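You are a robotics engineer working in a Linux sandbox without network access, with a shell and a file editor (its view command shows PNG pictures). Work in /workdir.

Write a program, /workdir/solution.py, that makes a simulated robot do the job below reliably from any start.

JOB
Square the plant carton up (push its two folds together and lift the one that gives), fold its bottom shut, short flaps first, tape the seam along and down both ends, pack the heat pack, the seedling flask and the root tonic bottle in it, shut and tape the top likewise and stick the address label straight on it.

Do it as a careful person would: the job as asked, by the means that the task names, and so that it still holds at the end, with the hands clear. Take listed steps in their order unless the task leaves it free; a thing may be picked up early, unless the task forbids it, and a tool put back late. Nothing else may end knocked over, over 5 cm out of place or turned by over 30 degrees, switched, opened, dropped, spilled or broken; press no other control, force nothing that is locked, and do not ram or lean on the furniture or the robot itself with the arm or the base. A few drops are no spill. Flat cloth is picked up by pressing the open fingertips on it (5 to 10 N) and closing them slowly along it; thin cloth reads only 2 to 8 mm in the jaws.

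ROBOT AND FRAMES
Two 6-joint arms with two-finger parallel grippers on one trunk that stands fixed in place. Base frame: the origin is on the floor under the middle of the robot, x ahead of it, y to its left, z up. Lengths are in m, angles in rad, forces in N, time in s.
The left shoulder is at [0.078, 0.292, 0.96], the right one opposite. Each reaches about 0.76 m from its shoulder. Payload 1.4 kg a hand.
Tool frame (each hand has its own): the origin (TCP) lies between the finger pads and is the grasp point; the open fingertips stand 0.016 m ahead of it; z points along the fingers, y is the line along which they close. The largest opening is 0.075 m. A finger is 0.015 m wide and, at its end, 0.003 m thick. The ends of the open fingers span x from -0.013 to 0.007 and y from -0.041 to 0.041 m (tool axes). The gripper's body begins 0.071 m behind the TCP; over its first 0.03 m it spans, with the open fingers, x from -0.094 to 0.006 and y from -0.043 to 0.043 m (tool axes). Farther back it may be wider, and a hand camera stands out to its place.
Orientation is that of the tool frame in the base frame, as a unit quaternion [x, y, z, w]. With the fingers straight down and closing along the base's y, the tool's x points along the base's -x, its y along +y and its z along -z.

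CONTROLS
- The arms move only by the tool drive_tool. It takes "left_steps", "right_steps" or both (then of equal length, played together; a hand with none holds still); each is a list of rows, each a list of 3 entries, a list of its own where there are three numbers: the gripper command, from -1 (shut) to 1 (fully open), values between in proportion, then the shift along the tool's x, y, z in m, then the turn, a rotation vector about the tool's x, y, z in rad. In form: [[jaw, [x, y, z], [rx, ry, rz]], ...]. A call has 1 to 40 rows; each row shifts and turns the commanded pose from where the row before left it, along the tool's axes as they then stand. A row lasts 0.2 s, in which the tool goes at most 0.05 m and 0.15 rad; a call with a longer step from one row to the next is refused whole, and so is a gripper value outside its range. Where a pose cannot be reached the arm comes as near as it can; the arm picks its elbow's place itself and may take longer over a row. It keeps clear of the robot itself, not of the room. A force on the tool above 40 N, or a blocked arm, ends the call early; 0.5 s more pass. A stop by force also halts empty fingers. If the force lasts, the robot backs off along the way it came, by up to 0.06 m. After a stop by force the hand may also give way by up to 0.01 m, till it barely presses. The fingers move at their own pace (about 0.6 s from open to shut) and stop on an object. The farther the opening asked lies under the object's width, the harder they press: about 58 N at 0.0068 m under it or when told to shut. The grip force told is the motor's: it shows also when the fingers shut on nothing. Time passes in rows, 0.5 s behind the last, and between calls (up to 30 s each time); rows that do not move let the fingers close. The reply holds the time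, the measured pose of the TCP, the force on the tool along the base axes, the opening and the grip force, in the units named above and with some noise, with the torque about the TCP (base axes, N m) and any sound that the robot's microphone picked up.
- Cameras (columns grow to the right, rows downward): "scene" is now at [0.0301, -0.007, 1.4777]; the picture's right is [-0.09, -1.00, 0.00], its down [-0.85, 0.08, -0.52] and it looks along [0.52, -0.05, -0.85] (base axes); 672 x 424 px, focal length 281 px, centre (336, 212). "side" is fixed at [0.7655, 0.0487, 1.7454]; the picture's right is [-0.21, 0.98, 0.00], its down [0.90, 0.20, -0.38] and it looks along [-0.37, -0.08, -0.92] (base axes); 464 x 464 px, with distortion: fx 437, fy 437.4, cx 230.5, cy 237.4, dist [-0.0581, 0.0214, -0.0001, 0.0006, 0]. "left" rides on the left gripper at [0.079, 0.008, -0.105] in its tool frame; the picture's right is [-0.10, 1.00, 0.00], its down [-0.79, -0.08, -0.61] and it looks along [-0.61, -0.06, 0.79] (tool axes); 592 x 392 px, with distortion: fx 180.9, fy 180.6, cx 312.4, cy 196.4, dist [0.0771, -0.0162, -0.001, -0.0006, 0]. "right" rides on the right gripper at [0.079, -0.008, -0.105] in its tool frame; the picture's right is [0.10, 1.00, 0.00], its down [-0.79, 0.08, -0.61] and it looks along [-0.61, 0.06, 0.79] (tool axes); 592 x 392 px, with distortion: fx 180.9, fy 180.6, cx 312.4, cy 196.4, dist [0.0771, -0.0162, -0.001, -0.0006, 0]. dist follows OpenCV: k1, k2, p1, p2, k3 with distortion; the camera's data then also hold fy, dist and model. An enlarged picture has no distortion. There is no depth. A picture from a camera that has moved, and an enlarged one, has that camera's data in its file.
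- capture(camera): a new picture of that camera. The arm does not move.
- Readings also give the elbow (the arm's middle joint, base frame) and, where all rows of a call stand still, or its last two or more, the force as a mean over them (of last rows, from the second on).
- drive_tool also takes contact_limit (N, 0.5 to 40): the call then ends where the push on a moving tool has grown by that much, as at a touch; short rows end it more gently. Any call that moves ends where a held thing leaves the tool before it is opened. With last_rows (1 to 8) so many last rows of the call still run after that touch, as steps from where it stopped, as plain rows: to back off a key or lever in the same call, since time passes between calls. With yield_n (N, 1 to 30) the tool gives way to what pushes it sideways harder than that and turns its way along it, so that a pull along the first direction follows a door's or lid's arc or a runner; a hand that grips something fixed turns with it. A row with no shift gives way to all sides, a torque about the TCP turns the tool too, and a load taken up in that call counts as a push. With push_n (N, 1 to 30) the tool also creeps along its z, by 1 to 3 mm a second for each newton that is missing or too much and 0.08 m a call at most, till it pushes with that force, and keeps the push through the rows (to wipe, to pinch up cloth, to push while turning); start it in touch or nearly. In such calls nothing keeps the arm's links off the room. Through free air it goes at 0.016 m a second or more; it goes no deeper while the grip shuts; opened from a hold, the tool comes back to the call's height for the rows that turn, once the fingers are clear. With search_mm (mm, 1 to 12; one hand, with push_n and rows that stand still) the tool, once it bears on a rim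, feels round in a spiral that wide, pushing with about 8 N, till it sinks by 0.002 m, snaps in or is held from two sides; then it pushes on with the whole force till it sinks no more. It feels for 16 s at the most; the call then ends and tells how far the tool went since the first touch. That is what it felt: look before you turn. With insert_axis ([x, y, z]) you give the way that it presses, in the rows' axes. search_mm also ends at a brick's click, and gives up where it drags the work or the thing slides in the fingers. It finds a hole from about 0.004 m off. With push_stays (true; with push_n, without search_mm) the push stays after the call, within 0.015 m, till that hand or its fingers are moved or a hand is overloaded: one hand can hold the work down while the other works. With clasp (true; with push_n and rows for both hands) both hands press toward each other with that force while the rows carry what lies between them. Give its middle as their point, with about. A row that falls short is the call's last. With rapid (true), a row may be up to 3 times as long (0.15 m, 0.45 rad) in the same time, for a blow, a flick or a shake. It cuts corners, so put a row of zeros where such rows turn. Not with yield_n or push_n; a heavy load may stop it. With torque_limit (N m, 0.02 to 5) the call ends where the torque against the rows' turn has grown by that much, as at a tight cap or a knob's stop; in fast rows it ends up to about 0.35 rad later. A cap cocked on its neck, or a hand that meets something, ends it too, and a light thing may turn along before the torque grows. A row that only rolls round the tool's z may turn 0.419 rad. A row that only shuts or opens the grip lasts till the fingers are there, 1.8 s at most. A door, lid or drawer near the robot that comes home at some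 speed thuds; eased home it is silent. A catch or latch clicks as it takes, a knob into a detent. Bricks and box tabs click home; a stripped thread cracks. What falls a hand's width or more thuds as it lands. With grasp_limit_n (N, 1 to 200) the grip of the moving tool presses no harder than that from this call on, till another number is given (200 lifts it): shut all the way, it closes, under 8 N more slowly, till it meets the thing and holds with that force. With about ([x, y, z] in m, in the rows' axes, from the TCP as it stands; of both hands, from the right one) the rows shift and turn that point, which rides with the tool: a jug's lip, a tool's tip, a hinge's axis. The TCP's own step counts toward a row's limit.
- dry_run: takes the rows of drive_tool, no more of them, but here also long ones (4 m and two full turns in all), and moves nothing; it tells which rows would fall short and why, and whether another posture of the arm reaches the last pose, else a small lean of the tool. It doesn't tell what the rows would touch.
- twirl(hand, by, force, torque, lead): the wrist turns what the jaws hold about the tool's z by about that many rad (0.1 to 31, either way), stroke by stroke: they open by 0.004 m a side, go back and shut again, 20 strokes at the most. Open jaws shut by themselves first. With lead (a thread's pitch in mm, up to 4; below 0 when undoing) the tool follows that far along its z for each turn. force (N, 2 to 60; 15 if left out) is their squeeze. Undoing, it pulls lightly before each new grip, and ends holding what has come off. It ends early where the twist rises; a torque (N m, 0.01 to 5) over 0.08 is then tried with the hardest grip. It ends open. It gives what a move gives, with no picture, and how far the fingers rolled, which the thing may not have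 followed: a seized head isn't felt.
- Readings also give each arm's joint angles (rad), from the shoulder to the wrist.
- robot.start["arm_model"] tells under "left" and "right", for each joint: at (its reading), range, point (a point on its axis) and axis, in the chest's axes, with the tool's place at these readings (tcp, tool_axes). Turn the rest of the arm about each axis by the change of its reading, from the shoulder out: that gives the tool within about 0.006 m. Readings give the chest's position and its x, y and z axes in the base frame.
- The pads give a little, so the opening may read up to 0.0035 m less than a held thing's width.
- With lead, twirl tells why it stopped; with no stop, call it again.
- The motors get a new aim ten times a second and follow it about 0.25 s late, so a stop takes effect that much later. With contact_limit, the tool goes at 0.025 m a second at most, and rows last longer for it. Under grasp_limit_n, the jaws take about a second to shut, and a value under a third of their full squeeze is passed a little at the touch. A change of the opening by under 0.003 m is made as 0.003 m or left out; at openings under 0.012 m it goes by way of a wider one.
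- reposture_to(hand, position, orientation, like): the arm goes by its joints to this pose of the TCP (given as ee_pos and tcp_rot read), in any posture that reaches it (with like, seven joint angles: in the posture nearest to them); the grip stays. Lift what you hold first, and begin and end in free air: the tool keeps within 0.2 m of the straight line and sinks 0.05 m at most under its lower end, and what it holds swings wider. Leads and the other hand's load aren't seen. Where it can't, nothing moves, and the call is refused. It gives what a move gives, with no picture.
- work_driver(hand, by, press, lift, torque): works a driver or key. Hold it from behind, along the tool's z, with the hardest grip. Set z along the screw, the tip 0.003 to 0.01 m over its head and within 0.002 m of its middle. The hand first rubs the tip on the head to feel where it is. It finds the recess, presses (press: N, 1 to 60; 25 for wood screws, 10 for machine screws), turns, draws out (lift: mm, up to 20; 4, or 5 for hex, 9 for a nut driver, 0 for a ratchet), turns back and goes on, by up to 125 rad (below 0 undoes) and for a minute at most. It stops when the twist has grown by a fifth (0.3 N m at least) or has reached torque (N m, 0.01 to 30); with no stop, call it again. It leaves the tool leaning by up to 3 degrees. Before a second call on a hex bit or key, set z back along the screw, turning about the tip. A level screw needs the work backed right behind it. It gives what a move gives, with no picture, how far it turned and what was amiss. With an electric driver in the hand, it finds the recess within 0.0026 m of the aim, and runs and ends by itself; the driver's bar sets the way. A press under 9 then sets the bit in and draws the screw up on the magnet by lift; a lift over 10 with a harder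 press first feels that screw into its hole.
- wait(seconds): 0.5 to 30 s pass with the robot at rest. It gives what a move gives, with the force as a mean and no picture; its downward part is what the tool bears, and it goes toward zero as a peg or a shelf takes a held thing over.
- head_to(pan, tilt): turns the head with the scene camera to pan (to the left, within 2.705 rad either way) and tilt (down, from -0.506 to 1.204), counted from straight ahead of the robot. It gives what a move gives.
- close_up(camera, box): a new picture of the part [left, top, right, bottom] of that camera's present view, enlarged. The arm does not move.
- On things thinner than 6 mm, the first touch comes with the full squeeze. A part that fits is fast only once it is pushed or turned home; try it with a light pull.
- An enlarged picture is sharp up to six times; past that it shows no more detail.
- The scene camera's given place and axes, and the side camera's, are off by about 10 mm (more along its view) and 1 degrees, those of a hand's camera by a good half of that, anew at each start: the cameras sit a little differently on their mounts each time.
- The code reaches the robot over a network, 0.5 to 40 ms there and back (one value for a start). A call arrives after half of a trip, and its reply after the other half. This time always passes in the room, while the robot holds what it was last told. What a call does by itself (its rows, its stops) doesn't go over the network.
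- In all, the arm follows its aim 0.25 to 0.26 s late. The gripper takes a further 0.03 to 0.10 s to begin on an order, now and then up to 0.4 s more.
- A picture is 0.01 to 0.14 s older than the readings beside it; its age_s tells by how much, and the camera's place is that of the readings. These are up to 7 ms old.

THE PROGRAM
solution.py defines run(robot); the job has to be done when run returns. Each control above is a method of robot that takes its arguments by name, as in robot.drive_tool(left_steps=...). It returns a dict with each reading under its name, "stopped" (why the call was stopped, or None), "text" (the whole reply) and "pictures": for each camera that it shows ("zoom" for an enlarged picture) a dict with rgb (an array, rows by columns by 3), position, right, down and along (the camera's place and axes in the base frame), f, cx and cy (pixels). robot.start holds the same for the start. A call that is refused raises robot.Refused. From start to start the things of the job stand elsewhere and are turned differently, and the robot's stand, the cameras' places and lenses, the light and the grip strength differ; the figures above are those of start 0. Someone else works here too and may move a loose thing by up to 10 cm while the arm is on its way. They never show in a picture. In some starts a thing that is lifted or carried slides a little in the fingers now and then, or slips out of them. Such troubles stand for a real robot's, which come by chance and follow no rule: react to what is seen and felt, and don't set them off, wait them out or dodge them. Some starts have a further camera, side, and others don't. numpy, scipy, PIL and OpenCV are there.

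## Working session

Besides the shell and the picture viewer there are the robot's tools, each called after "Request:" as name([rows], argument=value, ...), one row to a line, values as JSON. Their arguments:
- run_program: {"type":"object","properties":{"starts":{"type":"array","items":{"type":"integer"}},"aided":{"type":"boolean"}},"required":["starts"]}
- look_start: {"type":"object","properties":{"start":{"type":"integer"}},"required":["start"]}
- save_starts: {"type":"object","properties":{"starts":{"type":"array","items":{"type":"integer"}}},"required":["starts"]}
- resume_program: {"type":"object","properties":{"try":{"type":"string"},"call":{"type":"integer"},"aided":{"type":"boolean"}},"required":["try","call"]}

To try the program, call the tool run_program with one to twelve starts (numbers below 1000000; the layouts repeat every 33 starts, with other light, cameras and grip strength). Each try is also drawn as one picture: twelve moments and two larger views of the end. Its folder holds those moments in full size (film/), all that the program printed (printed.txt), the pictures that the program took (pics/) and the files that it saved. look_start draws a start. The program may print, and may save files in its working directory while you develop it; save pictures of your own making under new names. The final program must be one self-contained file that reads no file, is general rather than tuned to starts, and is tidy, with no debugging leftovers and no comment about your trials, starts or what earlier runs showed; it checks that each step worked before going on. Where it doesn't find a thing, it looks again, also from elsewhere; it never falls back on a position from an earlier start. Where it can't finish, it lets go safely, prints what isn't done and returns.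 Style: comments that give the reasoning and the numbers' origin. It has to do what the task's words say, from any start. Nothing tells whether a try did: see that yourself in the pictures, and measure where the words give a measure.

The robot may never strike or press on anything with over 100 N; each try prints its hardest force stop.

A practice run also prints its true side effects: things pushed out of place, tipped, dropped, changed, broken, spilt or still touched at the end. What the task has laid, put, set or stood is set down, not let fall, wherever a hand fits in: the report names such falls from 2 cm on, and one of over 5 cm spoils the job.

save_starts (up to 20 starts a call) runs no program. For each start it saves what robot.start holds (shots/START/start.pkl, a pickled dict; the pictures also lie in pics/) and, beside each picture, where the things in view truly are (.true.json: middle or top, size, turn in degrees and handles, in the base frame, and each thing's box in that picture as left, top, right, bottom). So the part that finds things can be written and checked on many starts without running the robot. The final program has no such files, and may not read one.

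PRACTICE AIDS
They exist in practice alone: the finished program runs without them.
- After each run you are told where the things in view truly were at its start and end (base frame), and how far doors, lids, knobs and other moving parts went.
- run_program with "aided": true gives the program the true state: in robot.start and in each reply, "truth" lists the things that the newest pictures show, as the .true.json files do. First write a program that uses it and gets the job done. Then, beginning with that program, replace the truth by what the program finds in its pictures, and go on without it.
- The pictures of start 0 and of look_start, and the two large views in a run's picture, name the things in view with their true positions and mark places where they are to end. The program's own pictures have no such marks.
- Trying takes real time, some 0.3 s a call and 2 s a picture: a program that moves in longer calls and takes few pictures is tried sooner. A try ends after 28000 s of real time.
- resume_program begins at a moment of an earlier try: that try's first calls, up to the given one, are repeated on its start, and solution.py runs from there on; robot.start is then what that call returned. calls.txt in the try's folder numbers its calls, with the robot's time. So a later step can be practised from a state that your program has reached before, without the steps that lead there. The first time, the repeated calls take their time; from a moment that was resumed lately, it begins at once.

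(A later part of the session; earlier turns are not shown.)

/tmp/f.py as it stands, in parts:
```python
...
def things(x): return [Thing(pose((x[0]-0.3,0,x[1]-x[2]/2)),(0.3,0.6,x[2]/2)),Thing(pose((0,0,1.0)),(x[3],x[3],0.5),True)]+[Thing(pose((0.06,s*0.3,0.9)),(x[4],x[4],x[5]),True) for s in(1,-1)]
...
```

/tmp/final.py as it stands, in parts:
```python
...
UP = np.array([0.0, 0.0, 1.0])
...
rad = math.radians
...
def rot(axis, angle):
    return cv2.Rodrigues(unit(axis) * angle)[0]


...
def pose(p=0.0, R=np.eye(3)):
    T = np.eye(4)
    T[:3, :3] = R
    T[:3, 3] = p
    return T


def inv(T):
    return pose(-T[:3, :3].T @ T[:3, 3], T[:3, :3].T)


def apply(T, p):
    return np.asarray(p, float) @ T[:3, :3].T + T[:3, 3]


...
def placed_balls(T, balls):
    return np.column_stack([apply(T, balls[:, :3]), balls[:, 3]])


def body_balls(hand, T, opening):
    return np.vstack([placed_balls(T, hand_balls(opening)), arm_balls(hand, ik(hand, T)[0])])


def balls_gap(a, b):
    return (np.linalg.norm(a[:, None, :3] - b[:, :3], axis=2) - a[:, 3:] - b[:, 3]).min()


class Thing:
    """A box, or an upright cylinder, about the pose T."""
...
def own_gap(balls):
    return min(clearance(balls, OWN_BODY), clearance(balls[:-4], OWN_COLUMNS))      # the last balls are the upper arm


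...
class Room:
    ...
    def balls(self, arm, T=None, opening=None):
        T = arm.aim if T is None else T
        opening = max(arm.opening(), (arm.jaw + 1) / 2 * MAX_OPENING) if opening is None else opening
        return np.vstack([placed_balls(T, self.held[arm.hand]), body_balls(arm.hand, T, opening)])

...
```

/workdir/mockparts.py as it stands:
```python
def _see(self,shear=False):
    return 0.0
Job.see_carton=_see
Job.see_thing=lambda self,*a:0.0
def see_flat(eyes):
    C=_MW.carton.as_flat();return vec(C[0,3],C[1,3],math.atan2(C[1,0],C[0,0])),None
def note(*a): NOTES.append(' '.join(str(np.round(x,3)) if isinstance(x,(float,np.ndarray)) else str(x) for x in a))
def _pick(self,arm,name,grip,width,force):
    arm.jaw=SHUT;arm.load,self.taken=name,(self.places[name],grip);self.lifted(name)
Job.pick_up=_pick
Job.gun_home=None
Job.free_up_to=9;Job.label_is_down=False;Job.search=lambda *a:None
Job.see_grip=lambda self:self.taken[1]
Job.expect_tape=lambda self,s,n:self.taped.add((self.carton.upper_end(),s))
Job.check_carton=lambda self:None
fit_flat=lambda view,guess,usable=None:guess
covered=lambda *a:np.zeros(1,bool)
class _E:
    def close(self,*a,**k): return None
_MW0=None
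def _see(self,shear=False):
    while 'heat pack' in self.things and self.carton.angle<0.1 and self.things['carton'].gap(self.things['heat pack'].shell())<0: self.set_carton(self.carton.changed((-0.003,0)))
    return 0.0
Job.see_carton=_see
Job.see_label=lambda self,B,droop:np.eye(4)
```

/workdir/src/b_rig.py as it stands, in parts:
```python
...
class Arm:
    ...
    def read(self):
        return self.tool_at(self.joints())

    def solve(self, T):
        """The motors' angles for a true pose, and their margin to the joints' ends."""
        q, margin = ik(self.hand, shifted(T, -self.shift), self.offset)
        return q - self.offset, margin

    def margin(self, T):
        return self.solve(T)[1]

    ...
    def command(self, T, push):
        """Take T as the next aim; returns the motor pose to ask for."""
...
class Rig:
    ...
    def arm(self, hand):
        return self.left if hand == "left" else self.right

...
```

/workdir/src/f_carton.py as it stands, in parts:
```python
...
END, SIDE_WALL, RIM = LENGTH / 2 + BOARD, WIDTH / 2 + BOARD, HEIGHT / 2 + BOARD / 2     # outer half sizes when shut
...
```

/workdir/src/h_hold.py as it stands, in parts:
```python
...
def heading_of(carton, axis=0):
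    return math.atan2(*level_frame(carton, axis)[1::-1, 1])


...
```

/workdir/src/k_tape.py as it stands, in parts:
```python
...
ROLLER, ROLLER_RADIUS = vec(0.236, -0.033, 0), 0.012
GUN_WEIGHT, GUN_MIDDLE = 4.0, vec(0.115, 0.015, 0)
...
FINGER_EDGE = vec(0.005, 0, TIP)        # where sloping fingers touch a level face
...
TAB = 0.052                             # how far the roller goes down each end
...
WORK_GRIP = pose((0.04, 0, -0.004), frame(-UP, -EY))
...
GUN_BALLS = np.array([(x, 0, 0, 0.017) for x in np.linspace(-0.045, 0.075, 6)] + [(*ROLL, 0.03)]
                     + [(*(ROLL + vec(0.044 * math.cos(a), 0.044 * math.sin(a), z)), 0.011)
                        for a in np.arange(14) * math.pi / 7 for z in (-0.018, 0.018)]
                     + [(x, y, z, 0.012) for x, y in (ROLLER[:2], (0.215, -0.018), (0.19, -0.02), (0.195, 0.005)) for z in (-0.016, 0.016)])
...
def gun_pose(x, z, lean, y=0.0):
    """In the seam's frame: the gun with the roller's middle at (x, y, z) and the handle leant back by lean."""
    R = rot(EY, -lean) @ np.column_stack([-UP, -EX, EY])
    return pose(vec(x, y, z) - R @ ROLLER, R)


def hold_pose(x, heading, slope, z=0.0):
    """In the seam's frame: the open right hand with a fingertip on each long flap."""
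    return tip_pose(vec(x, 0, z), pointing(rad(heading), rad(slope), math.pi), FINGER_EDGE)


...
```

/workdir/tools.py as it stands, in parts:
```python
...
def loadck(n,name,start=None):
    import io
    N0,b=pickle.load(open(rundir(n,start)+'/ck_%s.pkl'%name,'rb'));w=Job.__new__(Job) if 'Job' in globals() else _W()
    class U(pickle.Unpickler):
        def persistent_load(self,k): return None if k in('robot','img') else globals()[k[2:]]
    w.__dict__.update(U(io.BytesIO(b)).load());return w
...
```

```bash
cd /workdir && grep -n "_SPOT\|_HEADING" src/*.py | grep "=" | head -12 | cut -c1-220; cat tools.py | head -60; cat src/h_i_turn.py
```

```text
src/h_hold.py:7:FOLDING_SPOT, TAPING_SPOT, TIPPING_SPOT, PACKING_SPOT = vec(0.48, 0.0), vec(0.445, 0.03), vec(0.50, 0.0), vec(0.46, 0.01)
src/h_hold.py:8:TAPING_HEADING = rad(30)        # of the seam: the gun arm passes on its left, the holding arm on its right
src/h_square.py:227:            room = self.plan_turn(0, self.spot(FOLDING_SPOT), lying(C, math.pi / 2))[0]
src/l_pack.py:9:PACKING_HEADING = rad(-37)      # of the carton's length: straight away from the left shoulder
import json,glob,pickle,os,sys
TOLD=0.03
for _f in ("/tmp/a.png","/tmp/b.png"):
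    if os.path.exists(_f): os.remove(_f)
for f in sorted(glob.glob('/workdir/src/[a-d]_*.py'))+sorted(glob.glob('/workdir/src/[e-y]_*.py')): exec(compile(open(f).read(),f,'exec'))
np.set_printoptions(precision=4,suppress=True,linewidth=170)
def lastrun(k=1): return sorted(glob.glob('/workdir/runs/*'),key=lambda s:int(s.split('/')[-1].split('_')[0]))[-k]
def rundir(n): return glob.glob('/workdir/runs/%03d_*'%n)[0]
def loadpic(f):
    d=json.load(open(f[:-4]+'.json')); d['rgb']=cv2.imread(f)[:,:,::-1].copy(); return d
def save(im,f='/tmp/a.png'): cv2.imwrite(f,im[:,:,::-1] if im.ndim==3 else im)
def ortho(v,x0,x1,y0,y1,z,res=0.0005,grid=0.05):
    xs=np.arange(x1,x0,-res);ys=np.arange(y1,y0,-res)
    P=np.stack(np.broadcast_arrays(xs[:,None],ys[None,:],z),-1)
    im=v.sample(v.rgb,P)
    if grid:
        for x in np.arange(math.ceil(x0/grid)*grid,x1,grid):
            r=int(round((x1-x)/res));cv2.line(im,(0,r),(im.shape[1],r),(0,255,255),1) if 0 else im.__setitem__((slice(r,r+1),slice(None,None,6)),(0,255,255));cv2.putText(im,'%.2f'%x,(0,r-2),0,0.4,(255,255,0),1)
        for y in np.arange(math.ceil(y0/grid)*grid,y1,grid):
            c=int(round((y1-y)/res));im[::6,c:c+1]=(0,255,255);cv2.putText(im,'%.2f'%y,(c+2,12),0,0.4,(255,255,0),1)
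    return im
def note(*a): print(*a)
def rundir(n,start=None): return glob.glob('/workdir/runs/%03d_start%s'%(n,'*' if start is None else start))[0]
def recpics(R):
    """records of a run with their pictures attached"""
    rec=pickle.load(open(R+'/rec.pkl','rb'));fs=sorted((f for f in glob.glob(R+'/pics/*.png') if not os.path.basename(f).startswith('000')),key=lambda f:int(os.path.basename(f).split('_')[0]))
    rs=[r for r in rec if r['pics']];fs=fs[len(fs)-len(rs):]
    for r,f in zip(rs,fs): r['file']=f
    return rs
def mpose(r,h): return pose(r['last'][h+'_ee_pos'],Rotation.from_quat(r['last'][h+'_tcp_rot']).as_matrix())
def truth0(start):
    th={}
    for f in glob.glob(f'/workdir/shots/{start}/pics/*.true.json'):
        for t in json.load(open(f))['things']: th[t['name']]=t
    return th
def true_flat(start):
    t=truth0(start)['plant carton inside'];yaw=rad(t['yaw']+90)
    return vec(*apply(flat_pose(*t['top'][:2],yaw),(0.0495,-0.075,0))[:2],yaw)

class _W: pass
def loadck(n,name,start=None):
    import io
    N0,b=pickle.load(open(rundir(n,start)+'/ck_%s.pkl'%name,'rb'));w=Job.__new__(Job) if 'Job' in globals() else _W()
    class U(pickle.Unpickler):
        def persistent_load(self,k): return None if k in('robot','img') else globals()[k[2:]]
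    w.__dict__.update(U(io.BytesIO(b)).load());return w
def recview(w,r):
    """calibrated View of a recorded picture"""
    w.rig.reply=r['last'];return w.eyes.placed(r['args']['camera'],loadpic(r['file']))
def planeview(v,M,a0,a1,b0,b1,z,res=0.00025,grid=0.01,lab=2):
    a=np.arange(a0,a1,res);b=np.arange(b0,b1,res)
    P=np.stack(np.broadcast_arrays(a[None,:],b[:,None],z),-1)
    im=v.sample(v.rgb,apply(M,P));k=int(round(grid/res))
    for i in range(0,len(a),k):
        im[::4,i]=(0,255,255)
        if i%(k*lab)==0: cv2.putText(im,'%d'%round(a[i]*1000),(i,10),0,0.35,(255,255,0))
    for i in range(0,len(b),k):
        im[i,::4]=(0,255,255)
        if i%(k*lab)==0: cv2.putText(im,'%d'%round(b[i]*1000),(0,i),0,0.35,(255,255,0))
    return im


# ------------------------------------------------------- turning the carton over

CLASP = 10              # N from each side: enough to seat all four fingertips, so that the carton cannot pivot
CLASP_OPENINGS = (0.05, 0.035)          # on the end walls and on the long walls
LEVEL = 0.19            # sine of the fingers' slope: steeper than 15 degrees, their tips slide on an upright wall


def carton_way(carton, axis, xy, count):
    """The carton on its way up, a quarter turn over about this axis, and down at its new place with the axis square to the robot."""
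    F, lift, way = level_frame(carton, axis), 0.02, []
    for s in np.linspace(0, 1, count):
        R = rot(UP, min(1, 2 * s) * (math.pi / 2 - heading_of(carton, axis))) @ rot(F[:3, 1], s ** 1.5 * math.pi / 2)
        way.append(Carton(R @ carton.T[:3, :3], F[:2, 3] + s * (np.asarray(xy) - F[:2, 3]), carton.angle, carton.flaps))
    top = max(c.T[2, 3] for c in way) + lift
    heights = np.interp(np.linspace(0, 1, count), (0, 0.4, 0.75, 1), (way[0].T[2, 3] + lift, top, top, way[-1].T[2, 3] + lift))
    return [carton] + [c.moved(shifted(c.T, max(z - c.T[2, 3], lift) * UP)) for c, z in zip(way, heights)] + [way[-1]]


def clasp_way(hand, cartons, axis, pitch, x, z, inward, camera_in):
    """The hand's poses with both fingertips on the wall that faces along the axis, for each of these cartons.

    The hand swivels about the line between its fingertips, to point at least that far inward and to stay near level.
    """
    s, first, way = SIDE[hand], inv(cartons[0].T) @ level_frame(cartons[0], axis), []
    for c in cartons:
        T = c.T @ first
        slope = abs((T[:3, :3] @ rot(EY, pitch))[2, 0])
        a = max(inward, math.acos(LEVEL / max(slope, LEVEL)))
        way.append(T @ tip_pose(vec(x, s * (END, SIDE_WALL)[axis], z),
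                                rot(EY, pitch) @ rot(UP, -s * a) @ frame(EX, -s * camera_in * UP), TIP_CORNER[camera_in]))
    return way


def clasp_holds(axis):
    """For each spot on the two walls, the holds there. Both hands must press at the same spot, or the carton spins.

    The two fingertips stand along the wall's length where they can: that keeps the soft tube from shearing.
    """
    if axis == 1:
        return [[(rad(pitch), -0.075, 0.028, rad(inward), camera_in) for camera_in in (-1, 1) for inward in (55, 50) for pitch in (20, 15, 10, 25)]]
    return [[(rad(pitch), x, z, rad(inward), camera_in) for camera_in in (-1, 1) for inward in (60, 70, 80, 50)
             for pitch in (0, 15, -15, -30, -45) if abs(x) + 0.026 * math.sin(rad(abs(pitch))) < 0.048]
            for x, z in ((-0.03, 0.04), (-0.02, 0.025), (-0.038, 0.05))]


class Turning(Handling):
    """The carton is carried and turned between both hands, as it is too wide for one and too light to grip hard."""

    def plan_turn(self, axis, xy, carton):
        states, best = carton_way(carton, axis, xy, 5), (-1.0, None)
        for holds in clasp_holds(axis):
            i, k, room = self.best_ways({arm: [clasp_way(arm.hand, states, axis, *hold) for hold in holds] for arm in self.rig.arms},
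                                        states, dict.fromkeys(self.rig.arms, CLASP_OPENINGS[axis]), 0.015)
            note("carry", i, k, room)
            if room > best[0]:
                best = (room, (holds[i], holds[k]))
            if room > 0.012:
                break
        return best

    def turn_carton(self, axis, xy):
        xy = self.spot(xy)
        _, holds = self.with_room(partial(self.plan_turn, axis, xy))
        arms, way = self.rig.arms, carton_way(self.carton, axis, xy, 25)
        paths = {arm: clasp_way(arm.hand, way, axis, *hold) for arm, hold in zip(arms, holds)}
        outward = {arm: [SIDE[arm.hand] * level_frame(c, axis)[:3, 1] for c in way] for arm in arms}

        def go(steps, force, away=0.0):
            return self.rig.play({arm: [shifted(paths[arm][i], away * outward[arm][i]) for i in steps] for arm in arms},
                                 {arm: [-force * outward[arm][i] for i in steps] for arm in arms})

        for arm, hold in zip(arms, holds):
            arm.jaw, arm.push_at = jaw_for(CLASP_OPENINGS[axis]), TIP_CORNER[hold[-1]]
            self.travel(arm, shifted(paths[arm][0], 0.015 * outward[arm][0] + 0.02 * UP))
        self.check_carton()
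        unturned = self.carton.changed(xy - self.carton.T[:2, 3], math.pi / 2 - heading_of(self.carton, axis))
        self.set_carton(self.carton, way[-1], unturned)
        go([0, 0], 0, 0.008)
        for arm in arms:
            arm.settle(0.002)
        go([0, 0], 0)
        go([0, 0], CLASP)
        if DEBUG: DEBUG("clasped")
        go(range(14), CLASP)
        if DEBUG: DEBUG("mid")
        go(range(14, len(way) - 1), CLASP)
        if DEBUG: DEBUG("turned")
        self.rig.move_both(*(shifted(paths[arm][-1], -0.002 * UP) for arm in arms), step=0.005, pushes=[arm.push for arm in arms])
        squeeze = sum((arm.aim - arm.read())[:3, 3] @ outward[arm][-1] for arm in arms)
        note("squeeze", squeeze)
        if squeeze > 0.03:
            raise Mishap("the carton has slipped from between the hands")
        go([-1, -1], 0)
        go([-1, -1], 0, 0.02)
        self.set_carton(way[-1], unturned)
```

```bash
cd /workdir && cat src/h_hold.py
```

```text
# ------------------------------------------- watching the carton and sliding it

SHORT_FLAPS, LONG_FLAPS = (RIGHT, LEFT), (FRONT, BACK)
# Where the arms' reach and their joints' ranges serve each part of the work best.
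FOLDING_SPOT, TAPING_SPOT, TIPPING_SPOT, PACKING_SPOT = vec(0.48, 0.0), vec(0.445, 0.03), vec(0.50, 0.0), vec(0.46, 0.01)
TAPING_HEADING = rad(30)        # of the seam: the gun arm passes on its left, the holding arm on its right
STAND_OFF = pose((0, 0, -0.04))         # in the tool's frame: from where a flap is approached
TIP_CORNER = {1: vec(0.007, 0, TIP), -1: vec(-0.0065, 0, TIP)}       # on the camera's side and on the other; the pads grip there
DEBUG = None


def level_frame(carton, axis=0):
    """At the carton's middle: y along this one of its axes, to the robot's left; z up."""
    u = unit(carton.T[:3, axis] * (1, 1, 0))
    u *= np.sign(u[1])
    return pose(carton.T[:3, 3], np.column_stack([np.cross(u, UP), u, UP]))


def heading_of(carton, axis=0):
    return math.atan2(*level_frame(carton, axis)[1::-1, 1])


def with_flaps(carton, flaps, angle):
    """The carton with these of its upper flaps folded in by angle."""
    other = copy.copy(carton)
    other.flaps = {end: f.copy() for end, f in carton.flaps.items()}
    other.flaps[carton.upper_end()][list(flaps)] = angle
    return other


def level_axis(carton):
    """Its length, unless that stands upright."""
    return int(abs(carton.T[2, 0]) > 0.5)


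def slid(carton, xy, heading, count):
    """The carton on its way over the table to xy and this heading, the first state left out."""
    shift, turn = np.asarray(xy) - carton.T[:2, 3], wrap(2 * (heading - heading_of(carton, level_axis(carton)))) / 2
    return [carton.changed(s * shift, s * turn) for s in np.arange(1, count + 1) / count]


def flap_frame(carton, flap, end):
    """At the middle of a flap's crease: z toward its free edge, x toward its inner face."""
    a, b = carton.hinges()[[flap, (flap + 1) % 4]]
    inward = unit(np.cross(b - a, UP))
    return carton.T @ pose((a + b) / 2 - BOARD / 2 * inward + end * (HEIGHT / 2 - BOARD * (flap % 2)) * UP,
                           np.column_stack([inward, np.cross(end * UP, inward), end * UP]) @ rot(EY, carton.flaps[end][flap]))


def flap_grips(depth, flap):
    """Tool poses in a flap's frame that pinch it this far under its edge, the fingers coming from above or from one end."""
    return [pose((0, -side * along, FLAP - depth), pointing(side * math.pi / 2, rad(slope), roll))
            for along, slopes in ((0, (60, 45, 80)), (0.05, (60, 45, 80, 30)), (0.095, (45, 30, 22, 15)), (0.104, (22, 15, 8)))
            for slope in slopes for side in (-1, 1) for roll in (math.pi, 0) if along < 0.06 or flap in LONG_FLAPS]


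def off_flap(T, F):
    """From T, the way off the flap whose frame is F: back a little, and over its free edge."""
    return shifted(T @ pose((0, 0, -0.02)), 0.03 * F[:3, 2])


class Handling(Looking):
    """The carton's state is kept as a model, which is fitted to a picture after every move."""

    alarm_at = np.eye(4)

    def set_carton(self, carton, *or_else):
        """The state that the carton should be in, and those that it is in if the last move failed."""
        self.carton, self.or_else = carton, or_else
        self.things["carton"] = carton.hull()

    def see_carton(self, shear=False):
        """Find the carton near where it should be, or failing that farther off. Returns how far off it was."""
        guesses = (self.carton, *self.or_else)
        for far in (False, True):
            view = self.eyes.close(np.vstack([c.plates().reshape(-1, 3) for c in guesses]), margin=0.45 if far else 0.2)
            hidden = self.hiding()
            if self.carton.T[2, 2] > 0.9:       # what is packed in it or stuck on it is no card
                hidden = np.vstack([hidden, vec(*(self.carton.T[:3, 3] + RIM * UP), 0.04)])
            fits = [fit_carton(view, hidden, guess, shear, far) for guess in guesses]
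            carton, fill, _ = max(fits, key=lambda fit: fit[2])
            off = np.abs(carton.plates() - self.carton.plates()).max()
            note("carton", far, carton.T[:3, 3], math.degrees(carton.angle), [int(f[2]) for f in fits], "fill %.3f off %.4f" % (fill, off))
            if fill > 0.8 if far else fill > 0.88 and off < 0.04:       # a true fit is filled by 0.9 and more
                self.set_carton(carton)
                return off
        raise Mishap("the carton is not to be seen")

    def look_round(self, shear=False):
        self.park()
        self.see_carton(shear)
        self.survey()

    def check_carton(self):
        """With the hands over the carton, a look is only good enough to tell whether it has been moved.

        If the free look after such an alarm finds it in the same place, the hands misled, and they would again.
        """
        before = self.carton
        if apart(before.T, self.alarm_at)[0] > 0.008:
            try:
                moved = self.see_carton() > 0.022
            except Mishap:
                moved = True
            if moved:
                self.alarm_at = before.T
                raise Mishap("the carton has been moved")
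            self.set_carton(before)

    def plan_pinch(self, flap, end, states, depth):
        """The room, the arm and its poses for holding this flap through these states of the carton."""
        frames = [flap_frame(c, flap, end) for c in states]
        ways, best = [[F @ grip for F in frames] for grip in flap_grips(depth, flap)], (-1.0,)
        free = self.carton_room(states[2::2]) + 0.005
        for arm in self.rig.arms:
            i, room = self.best_ways({arm: [[way[0] @ STAND_OFF, *way[::4], off_flap(way[-1], frames[-1])] for way in ways]},
                                     [states[0], *states[::4], states[-1]], {arm: BOARD}, pinched=(flap, end))
            note("pinch", flap, arm.hand, i, room)
            best = max(best, (min(room, free), arm, ways[i]), key=lambda b: b[0])
        return best

    def pinch_flap(self, arm, T, flap, end):
        """The flap may be bent a little, so the jaws come as wide open as there is room for."""
        opening = next((width for width in (0.07, 0.055) if
                        self.room_on(arm, [T @ STAND_OFF, T], [self.carton] * 2, width, 0.01, (flap, end)) > 0.01), 0.04)
        arm.jaw, arm.push_at = jaw_for(opening), np.zeros(3)
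        way, out = [T, T @ STAND_OFF], flap_frame(self.carton, flap, end)[:3, 2]
        while self.things["carton"].gap(self.balls(arm, way[-1], opening)[:FINGER_BALLS]) < 0.018 and len(way) < 7:
            way.append(lean_in(arm, shifted(way[-1] @ pose((0, 0, -0.005)), 0.01 * out)))
        self.park(self.other(arm))
        self.travel(arm, way.pop())
        self.check_carton()
        arm.settle(0.003, 2)
        arm.move(*way[::-1], step=0.015)
        note("at flap", arm.read()[:3, 3] - T[:3, 3])
        arm.settle(0.002)
        arm.grip(PINCH, 10)
        note("pinch", opening, arm.opening(), self.rig.reply[arm.hand + "_gripper_force"])
        if not arm.is_squeezing():
            raise Mishap("the jaws missed the flap")

    def leave_flap(self, arm, carton, flap, opening=0.04):
        """Let go, and draw the whole hand clear of the carton, which stands like this now."""
        arm.grip(jaw_for(opening))
        self.set_carton(carton)
        way = [lean_in(arm, off_flap(arm.aim, flap_frame(carton, flap, carton.upper_end())))]
        while self.things["carton"].gap(self.balls(arm, way[-1])) < 0.02 and len(way) < 6:
            way.append(lean_in(arm, shifted(way[-1], 0.02 * UP)))
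        arm.move(*way, step=0.02)

    def spot(self, xy):
        """This place, or the nearest to its left at which the carton can turn without touching the feeder."""
        while self.things["feeder"].gap(np.array([(*xy, TABLE + 0.04, math.hypot(END, SIDE_WALL))])) < 0.01:
            xy = xy + vec(0, 0.005)
        return xy

    def slide_carton(self, xy, heading):
        """The standing carton is led by one of its upper long flaps."""
        states, end, best = [self.carton] + slid(self.carton, xy, heading, 12), self.carton.upper_end(), (-1.0,)
        for flap in sorted(LONG_FLAPS, key=lambda flap: flap_frame(self.carton, flap, end)[0, 3]):
            if best[0] < 0.012:
                best = max(best, (*self.plan_pinch(flap, end, states, 0.012), flap), key=lambda b: b[0])
        note("slide", xy, heading, best[0])
        if best[0] < 0:
            raise Mishap("no hand finds room to slide the carton")
        _, arm, way, flap = best
        self.pinch_flap(arm, way[0], flap, end)
        self.rig.play({arm: through(arm.aim, way[1:], 0.012, 0.06)})
        arm.settle(0.002)
        self.leave_flap(arm, states[-1], flap)

    def plan_push(self, arm, states):
        """The room and the way for pushing the lying tube sideways, with both fingertips at the foot of a short wall.

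        A push on a leaning wall would fold the tube up, so there the fingertips glide on the table and meet the fold.
        """
        s, height = SIDE[arm.hand], 0.03 if states[0].angle > rad(75) else 0.001
        foot = vec(0, FLAT_HALF[1] - (s < 0) * LENGTH + s * BOARD, height)
        holds = [tip_pose(foot, rot(EX, -s * rad(lean)) @ frame(-UP, -s * side * EX), TIP_CORNER[side])
                 for lean in ((35, 50, 62) if height > 0.01 else (0, 5, 10)) for side in (1, -1)]
        frames = [c.as_flat() for c in states]
        ways = [[frames[0] @ shifted(T, (0, 0.015 * s, z)) for z in (0.04, 0)] + [C @ T for C in frames] for T in holds]
        i, room = self.best_ways({arm: [[shifted(T, 0.01 * UP) for T in way] for way in ways]}, states[:1] * 2 + states, {arm: MAX_OPENING}, 0.01)
        note("push", arm.hand, i, room)
        return min(room, self.carton_room(states[1:])), ways[i]

    def push_tube(self, arm, way, goal):
        arm.jaw, arm.push_at = OPEN, vec(0, 0, TIP)
        self.travel(arm, way[0])
        self.check_carton()
        arm.move(shifted(way[1], 0.006 * UP), step=0.015)
        arm.settle()
        arm.move(way[1], push=-UP)
        arm.move(*way[2:], step=0.008, push=-UP + unit((way[-1] - way[2])[:3, 3]))
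        arm.move(way[-1] @ inv(way[2]) @ way[0], step=0.015)
        self.set_carton(goal)
        self.park()
        self.see_carton(shear=True)

    def with_room(self, plan):
        """plan(carton) gives its room first. If that is short, a lying tube is pushed to where it is not."""
        best = plan(self.carton)
        most, push = best[0] + 0.002, None
        for dy in (-0.04, 0.04, -0.07, -0.10, 0.07, -0.13) if abs(self.carton.T[2, 2]) < 0.5 else ():
            if most > 0.009:
                break
            states = [self.carton] + slid(self.carton, self.carton.T[:2, 3] + (0, dy), math.pi / 2, 4)
            arm = self.rig.left if dy < 0 else self.rig.right
            room, way = self.plan_push(arm, states)
            if room > most and (room := min(room, plan(states[-1])[0])) > most:
                most, push = room, (arm, way, states[-1])
        note("with room", best[0], most, push and push[2].T[:2, 3])
        if push:
            self.push_tube(*push)
            best = plan(self.carton)
        if best[0] < -0.004:
            raise Mishap("the hands find no room at the carton")
        return best
```

```bash
cd /workdir && cat > /tmp/t1.py <<'E'
exec(open('tools.py').read())
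def note(*a): pass
for run,start in ((114,181),(114,158),(114,184),(112,146)):
    w=loadck(run,'7',start);L=w.rig.left;Rr=w.rig.right
    print(start,'off',L.offset.round(3),L.shift.round(3),w.carton.T[:3,3], math.degrees(heading_of(w.carton)))
    for xy,h in ((w.carton.T[:2,3],30),((0.445,0.03),30),((0.43,0.03),30),((0.43,0.045),30),((0.415,0.03),30),((0.43,0.03),35),((0.43,0.03),40)):
      for z in (0.871,0.7955):
        S=pose((*xy,z+RIM),rot(UP,rad(h)))
        w.things['carton']=Thing(pose((*xy,z-0.03),rot(UP,rad(h))),(END,SIDE_WALL,RIM+0.03))
        w.held['left']=placed_balls(inv(WORK_GRIP),GUN_BALLS)
        out=[]
        for x,zz,lean in ((-END-0.032,-TAB,8),(-END-0.012,-TAB,8),(-END,0.012,8),(0,0.012,-22),(END,0.012,-52),(END+0.016,0.0,-52),(END+0.012,-TAB,-52),(END+0.032,-TAB+0.01,-42),(END+0.037,0.06,-25)):
            T=S@gun_pose(x,zz,rad(lean))@WORK_GRIP
            q,m=L.solve(T);out.append('%5.2f/%4.2f'%(m,q[2]+L.offset[2]))
        T=S@gun_pose(-END-0.032,-TAB,rad(8))@WORK_GRIP
        if z>0.8 or start==181: print(np.round(xy,3),h,'%.2f'%z,' '.join(out),'own %.3f'%own_gap(w.balls(L,T,0.022)))
E
python3 /tmp/t1.py
```

```text
181 off [-0.     0.    -0.001 -0.076  0.021 -0.107] [-0.005 -0.001  0.001] [0.4551 0.03   0.871 ] 29.42704220486919
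[0.455 0.03 ] 30 0.87  0.60/2.46  0.60/2.45  0.80/2.25  0.73/1.84  0.18/0.83  0.08/0.68  0.24/0.90  0.27/0.93  0.21/0.87 own 0.092
[0.455 0.03 ] 30 0.80  0.43/2.63  0.43/2.62  0.57/2.48  0.73/2.04  0.36/1.04  0.24/0.90  0.32/0.99  0.41/1.08  0.50/1.22 own 0.057
[0.445 0.03 ] 30 0.87  0.58/2.47  0.58/2.47  0.79/2.27  0.73/1.88  0.28/0.95  0.18/0.83  0.34/1.01  0.37/1.04  0.30/0.97 own 0.089
[0.445 0.03 ] 30 0.80  0.41/2.64  0.41/2.64  0.55/2.50  0.73/2.08  0.44/1.13  0.34/1.01  0.42/1.09  0.44/1.17  0.50/1.29 own 0.048
[0.43 0.03] 30 0.87  0.56/2.50  0.55/2.50  0.76/2.29  0.75/1.94  0.42/1.09  0.32/1.00  0.43/1.15  0.44/1.17  0.42/1.09 own 0.086
[0.43 0.03] 30 0.80  0.38/2.67  0.38/2.67  0.52/2.53  0.75/2.15  0.44/1.26  0.43/1.15  0.43/1.22  0.44/1.29  0.50/1.39 own 0.036
[0.43  0.045] 30 0.87  0.52/2.54  0.51/2.54  0.73/2.32  0.71/1.96  0.42/1.09  0.32/0.99  0.41/1.14  0.42/1.17  0.42/1.10 own 0.080
[0.43  0.045] 30 0.80  0.33/2.72  0.33/2.72  0.48/2.57  0.71/2.16  0.42/1.25  0.40/1.15  0.41/1.22  0.42/1.29  0.47/1.39 own 0.036
[0.415 0.03 ] 30 0.87  0.54/2.51  0.53/2.52  0.74/2.31  0.76/2.00  0.44/1.22  0.43/1.13  0.43/1.27  0.44/1.29  0.50/1.20 own 0.077
[0.415 0.03 ] 30 0.80  0.36/2.69  0.35/2.70  0.50/2.55  0.76/2.21  0.44/1.37  0.43/1.28  0.43/1.34  0.44/1.40  0.50/1.48 own 0.022
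[0.43 0.03] 35 0.87  0.62/2.43  0.61/2.44  0.81/2.24  0.85/1.99  0.50/1.29  0.49/1.22  0.49/1.35  0.50/1.36  0.57/1.25 own 0.082
[0.43 0.03] 35 0.80  0.46/2.59  0.45/2.61  0.58/2.48  0.85/2.20  0.50/1.43  0.49/1.35  0.49/1.41  0.50/1.47  0.57/1.53 own 0.045
[0.43 0.03] 40 0.87  0.70/2.35  0.68/2.37  0.86/2.19  0.97/2.04  0.57/1.46  0.55/1.41  0.55/1.52  0.57/1.53  0.65/1.39 own 0.074
[0.43 0.03] 40 0.80  0.53/2.51  0.52/2.53  0.64/2.41  0.80/2.25  0.57/1.60  0.55/1.53  0.55/1.58  0.57/1.63  0.65/1.66 own 0.052
158 off [-0.001  0.006  0.008  0.037 -0.006 -0.042] [0.011 0.005 0.   ] [0.4532 0.0281 0.871 ] 29.999999999999996
[0.453 0.028] 30 0.87  0.60/2.46  0.60/2.46  0.81/2.26  0.79/1.90  0.36/1.03  0.26/0.92  0.42/1.09  0.44/1.11  0.36/1.03 own 0.092
[0.445 0.03 ] 30 0.87  0.59/2.48  0.58/2.48  0.79/2.27  0.79/1.94  0.43/1.10  0.34/1.01  0.47/1.16  0.48/1.18  0.43/1.10 own 0.089
[0.43 0.03] 30 0.87  0.57/2.50  0.56/2.50  0.77/2.29  0.80/1.99  0.48/1.23  0.47/1.15  0.47/1.28  0.48/1.30  0.54/1.21 own 0.086
[0.43  0.045] 30 0.87  0.52/2.54  0.52/2.54  0.73/2.33  0.76/2.01  0.45/1.22  0.44/1.14  0.44/1.28  0.45/1.30  0.51/1.21 own 0.080
[0.415 0.03 ] 30 0.87  0.55/2.51  0.54/2.52  0.75/2.31  0.82/2.05  0.48/1.34  0.47/1.27  0.47/1.39  0.48/1.40  0.55/1.30 own 0.077
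[0.43 0.03] 35 0.87  0.64/2.43  0.62/2.44  0.82/2.25  0.91/2.04  0.54/1.40  0.53/1.34  0.53/1.46  0.54/1.47  0.61/1.35 own 0.082
[0.43 0.03] 40 0.87  0.71/2.35  0.69/2.37  0.87/2.19  0.98/2.08  0.60/1.56  0.58/1.51  0.59/1.62  0.60/1.62  0.69/1.48 own 0.074
184 off [-0.002 -0.003  0.012 -0.003  0.014  0.039] [-0.005 -0.     0.002] [0.452 0.025 0.871] 29.999999999999996
[0.452 0.025] 30 0.87  0.62/2.45  0.62/2.45  0.82/2.24  0.75/1.85  0.21/0.87  0.12/0.73  0.27/0.94  0.30/0.97  0.24/0.90 own 0.093
[0.445 0.03 ] 30 0.87  0.59/2.47  0.59/2.47  0.80/2.27  0.74/1.88  0.28/0.95  0.18/0.83  0.34/1.01  0.37/1.04  0.30/0.97 own 0.089
[0.43 0.03] 30 0.87  0.57/2.50  0.57/2.50  0.77/2.29  0.76/1.94  0.42/1.09  0.33/1.00  0.44/1.15  0.45/1.17  0.43/1.10 own 0.086
[0.43  0.045] 30 0.87  0.53/2.54  0.53/2.54  0.74/2.33  0.71/1.96  0.42/1.09  0.32/0.99  0.41/1.14  0.43/1.17  0.43/1.10 own 0.080
[0.415 0.03 ] 30 0.87  0.55/2.51  0.55/2.52  0.75/2.31  0.77/2.00  0.45/1.22  0.44/1.14  0.44/1.27  0.45/1.29  0.51/1.21 own 0.077
[0.43 0.03] 35 0.87  0.64/2.43  0.63/2.44  0.82/2.24  0.86/1.99  0.51/1.29  0.50/1.22  0.50/1.35  0.51/1.36  0.58/1.26 own 0.082
[0.43 0.03] 40 0.87  0.71/2.35  0.69/2.37  0.88/2.19  0.98/2.04  0.58/1.46  0.56/1.41  0.56/1.52  0.58/1.53  0.66/1.40 own 0.074
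146 off [-0.     0.003  0.009  0.026  0.011  0.025] [ 0.004  0.001 -0.001] [0.452  0.0275 0.871 ] 29.140563307303776
[0.452 0.028] 30 0.87  0.60/2.46  0.60/2.46  0.81/2.25  0.76/1.88  0.29/0.96  0.19/0.84  0.35/1.03  0.38/1.05  0.30/0.97 own 0.092
[0.445 0.03 ] 30 0.87  0.59/2.48  0.59/2.48  0.79/2.27  0.76/1.91  0.36/1.03  0.26/0.93  0.42/1.09  0.44/1.11  0.36/1.03 own 0.089
[0.43 0.03] 30 0.87  0.57/2.50  0.56/2.50  0.77/2.29  0.77/1.97  0.46/1.16  0.40/1.07  0.45/1.22  0.46/1.24  0.48/1.15 own 0.086
[0.43  0.045] 30 0.87  0.52/2.54  0.52/2.54  0.74/2.33  0.73/1.98  0.43/1.16  0.40/1.07  0.42/1.22  0.43/1.23  0.49/1.15 own 0.080
[0.415 0.03 ] 30 0.87  0.55/2.51  0.54/2.52  0.75/2.31  0.78/2.02  0.46/1.28  0.44/1.20  0.45/1.34  0.46/1.35  0.52/1.25 own 0.077
[0.43 0.03] 35 0.87  0.63/2.43  0.62/2.44  0.82/2.24  0.88/2.02  0.52/1.35  0.50/1.28  0.50/1.41  0.52/1.41  0.59/1.30 own 0.082
[0.43 0.03] 40 0.87  0.71/2.35  0.69/2.38  0.87/2.19  0.99/2.06  0.58/1.51  0.56/1.46  0.56/1.57  0.58/1.58  0.66/1.44 own 0.074
```

```bash
cd /workdir && cat > /tmp/t1.py <<'E'
exec(open('tools.py').read())
def note(*a): pass
w=loadck(114,'7',184);L=w.rig.left;Rr=w.rig.right
L.offset*=0;Rr.offset*=0;L.shift*=0;Rr.shift*=0
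w.held['left']=placed_balls(inv(WORK_GRIP),GUN_BALLS)
def cmd(arm,T,push,wt,at):
    arm.weight,arm.weight_at,arm.push_at=wt,apply(inv(WORK_GRIP),GUN_MIDDLE),at
    arm.aim=T;arm.lead*=0;arm.trim*=0
    return arm.command(T,push)
for z in (0.871,0.7955):
  for xy,h in (((0.455,0.03),30),((0.445,0.03),30),((0.43,0.03),30),((0.42,0.03),30),((0.445,0.03),35),((0.43,0.03),35),((0.43,0.015),35),((0.445,0.015),35),((0.445,0.045),35),((0.445,0.03),40)):
        S=pose((*xy,z+RIM),rot(UP,rad(h)));X=S[:3,0]
        g=lambda x,zz,lean: S@gun_pose(x,zz,rad(lean))@WORK_GRIP
        H1=S@hold_pose(0.05,66,24);H2=S@hold_pose(-0.04,20,45);H0=S@hold_pose(0.05,10,58)
        rol=apply(inv(WORK_GRIP),ROLLER)
        def gap(T,H,push):
            a=w.balls(L,T,0.022);b=w.balls(Rr,H,0.075)
            c=body_balls('left',cmd(L,T,push,4,rol),0.022);d=body_balls('right',cmd(Rr,H,-15*UP,0,FINGER_EDGE),0.075)
            return '%.3f/%.3f'%(balls_gap(a,b),balls_gap(c,d))
        print('%.2f'%z,xy,h,'far %.2f'%L.margin(g(END+0.016,0,-52)),'R %.2f %.2f %.2f'%tuple(Rr.margin(H) for H in (H0,H1,H2)),'Rc %.2f %.2f'%tuple(Rr.margin(cmd(Rr,H,-15*UP,0,FINGER_EDGE)) for H in (H1,H2)),
          'gaps',gap(g(-END-0.012,-TAB,8),H1,5.7*X),gap(g(-END+0.045,0.012,8),H1,-8*UP),gap(g(END-0.03,0.012,-52),H2,-8*UP),gap(g(END+0.012,-TAB,-52),H2,-5.7*X),'own %.3f'%own_gap(w.balls(L,g(-END-0.032,-TAB,8),0.022)))
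E
python3 /tmp/t1.py; sed -n '/def bring_carton/,/^$/p' src/j_fold.py
```

```text
0.87 (0.455, 0.03) 30 far 0.13 R 0.15 0.49 1.22 Rc 0.59 1.10 gaps 0.055/0.053 0.026/0.062 0.083/0.220 0.130/0.224 own 0.092
0.87 (0.445, 0.03) 30 far 0.23 R 0.22 0.50 1.19 Rc 0.63 1.11 gaps 0.057/0.054 0.026/0.062 0.083/0.220 0.130/0.225 own 0.089
0.87 (0.43, 0.03) 30 far 0.37 R 0.32 0.50 1.13 Rc 0.64 1.07 gaps 0.059/0.057 0.026/0.064 0.083/0.221 0.130/0.226 own 0.086
0.87 (0.42, 0.03) 30 far 0.45 R 0.39 0.51 1.10 Rc 0.64 1.03 gaps 0.061/0.058 0.026/0.065 0.083/0.221 0.130/0.226 own 0.082
0.87 (0.445, 0.03) 35 far 0.47 R 0.21 0.41 1.20 Rc 0.47 1.09 gaps 0.041/0.038 0.026/0.051 0.083/0.218 0.130/0.223 own 0.093
0.87 (0.43, 0.03) 35 far 0.51 R 0.32 0.46 1.15 Rc 0.61 1.08 gaps 0.043/0.041 0.026/0.054 0.083/0.219 0.130/0.224 own 0.082
0.87 (0.43, 0.015) 35 far 0.54 R 0.40 0.44 1.11 Rc 0.60 1.04 gaps 0.038/0.036 0.026/0.049 0.083/0.218 0.130/0.224 own 0.077
0.87 (0.445, 0.015) 35 far 0.47 R 0.30 0.43 1.16 Rc 0.50 1.09 gaps 0.036/0.034 0.026/0.046 0.083/0.218 0.130/0.223 own 0.087
0.87 (0.445, 0.045) 35 far 0.46 R 0.13 0.38 1.24 Rc 0.44 1.08 gaps 0.045/0.043 0.026/0.056 0.083/0.219 0.130/0.224 own 0.092
0.87 (0.445, 0.03) 40 far 0.57 R 0.20 0.19 1.22 Rc 0.23 1.06 gaps 0.024/0.025 0.026/0.036 0.083/0.216 0.130/0.222 own 0.083
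0.80 (0.455, 0.03) 30 far 0.29 R 0.42 0.49 1.06 Rc 0.63 0.99 gaps 0.056/0.053 0.026/0.066 0.083/0.227 0.130/0.233 own 0.057
0.80 (0.445, 0.03) 30 far 0.39 R 0.50 0.50 1.02 Rc 0.63 0.96 gaps 0.059/0.056 0.026/0.067 0.083/0.227 0.130/0.234 own 0.048
0.80 (0.43, 0.03) 30 far 0.45 R 0.61 0.50 0.97 Rc 0.64 0.90 gaps 0.062/0.059 0.026/0.070 0.083/0.228 0.130/0.234 own 0.036
0.80 (0.42, 0.03) 30 far 0.45 R 0.68 0.51 0.93 Rc 0.64 0.87 gaps 0.065/0.060 0.026/0.072 0.083/0.228 0.130/0.235 own 0.027
0.80 (0.445, 0.03) 35 far 0.51 R 0.49 0.45 1.03 Rc 0.60 0.97 gaps 0.043/0.041 0.026/0.057 0.083/0.225 0.130/0.232 own 0.058
0.80 (0.43, 0.03) 35 far 0.51 R 0.60 0.46 0.98 Rc 0.61 0.91 gaps 0.047/0.048 0.026/0.059 0.083/0.226 0.130/0.233 own 0.045
0.80 (0.43, 0.015) 35 far 0.54 R 0.69 0.44 0.94 Rc 0.60 0.87 gaps 0.044/0.046 0.026/0.056 0.083/0.225 0.130/0.232 own 0.045
0.80 (0.445, 0.015) 35 far 0.54 R 0.58 0.44 0.99 Rc 0.60 0.93 gaps 0.039/0.039 0.026/0.054 0.083/0.225 0.130/0.231 own 0.058
0.80 (0.445, 0.045) 35 far 0.48 R 0.40 0.46 1.07 Rc 0.61 1.01 gaps 0.047/0.044 0.026/0.059 0.083/0.226 0.130/0.232 own 0.058
0.80 (0.445, 0.03) 40 far 0.57 R 0.48 0.37 1.05 Rc 0.43 0.99 gaps 0.022/0.026 0.026/0.042 0.083/0.223 0.130/0.230 own 0.063
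    def bring_carton(self, xy, heading, distance, angle):
        """Slide it, unless it stands within this distance and angle of the place."""
        xy = self.spot(xy)
        for _ in range(3):
            turn = wrap(2 * (heading_of(self.carton, level_axis(self.carton)) - heading)) / 2
            if np.linalg.norm(self.carton.T[:2, 3] - xy) < distance and abs(turn) < angle:
                return
            self.slide_carton(xy, heading)
            self.look_round()
```

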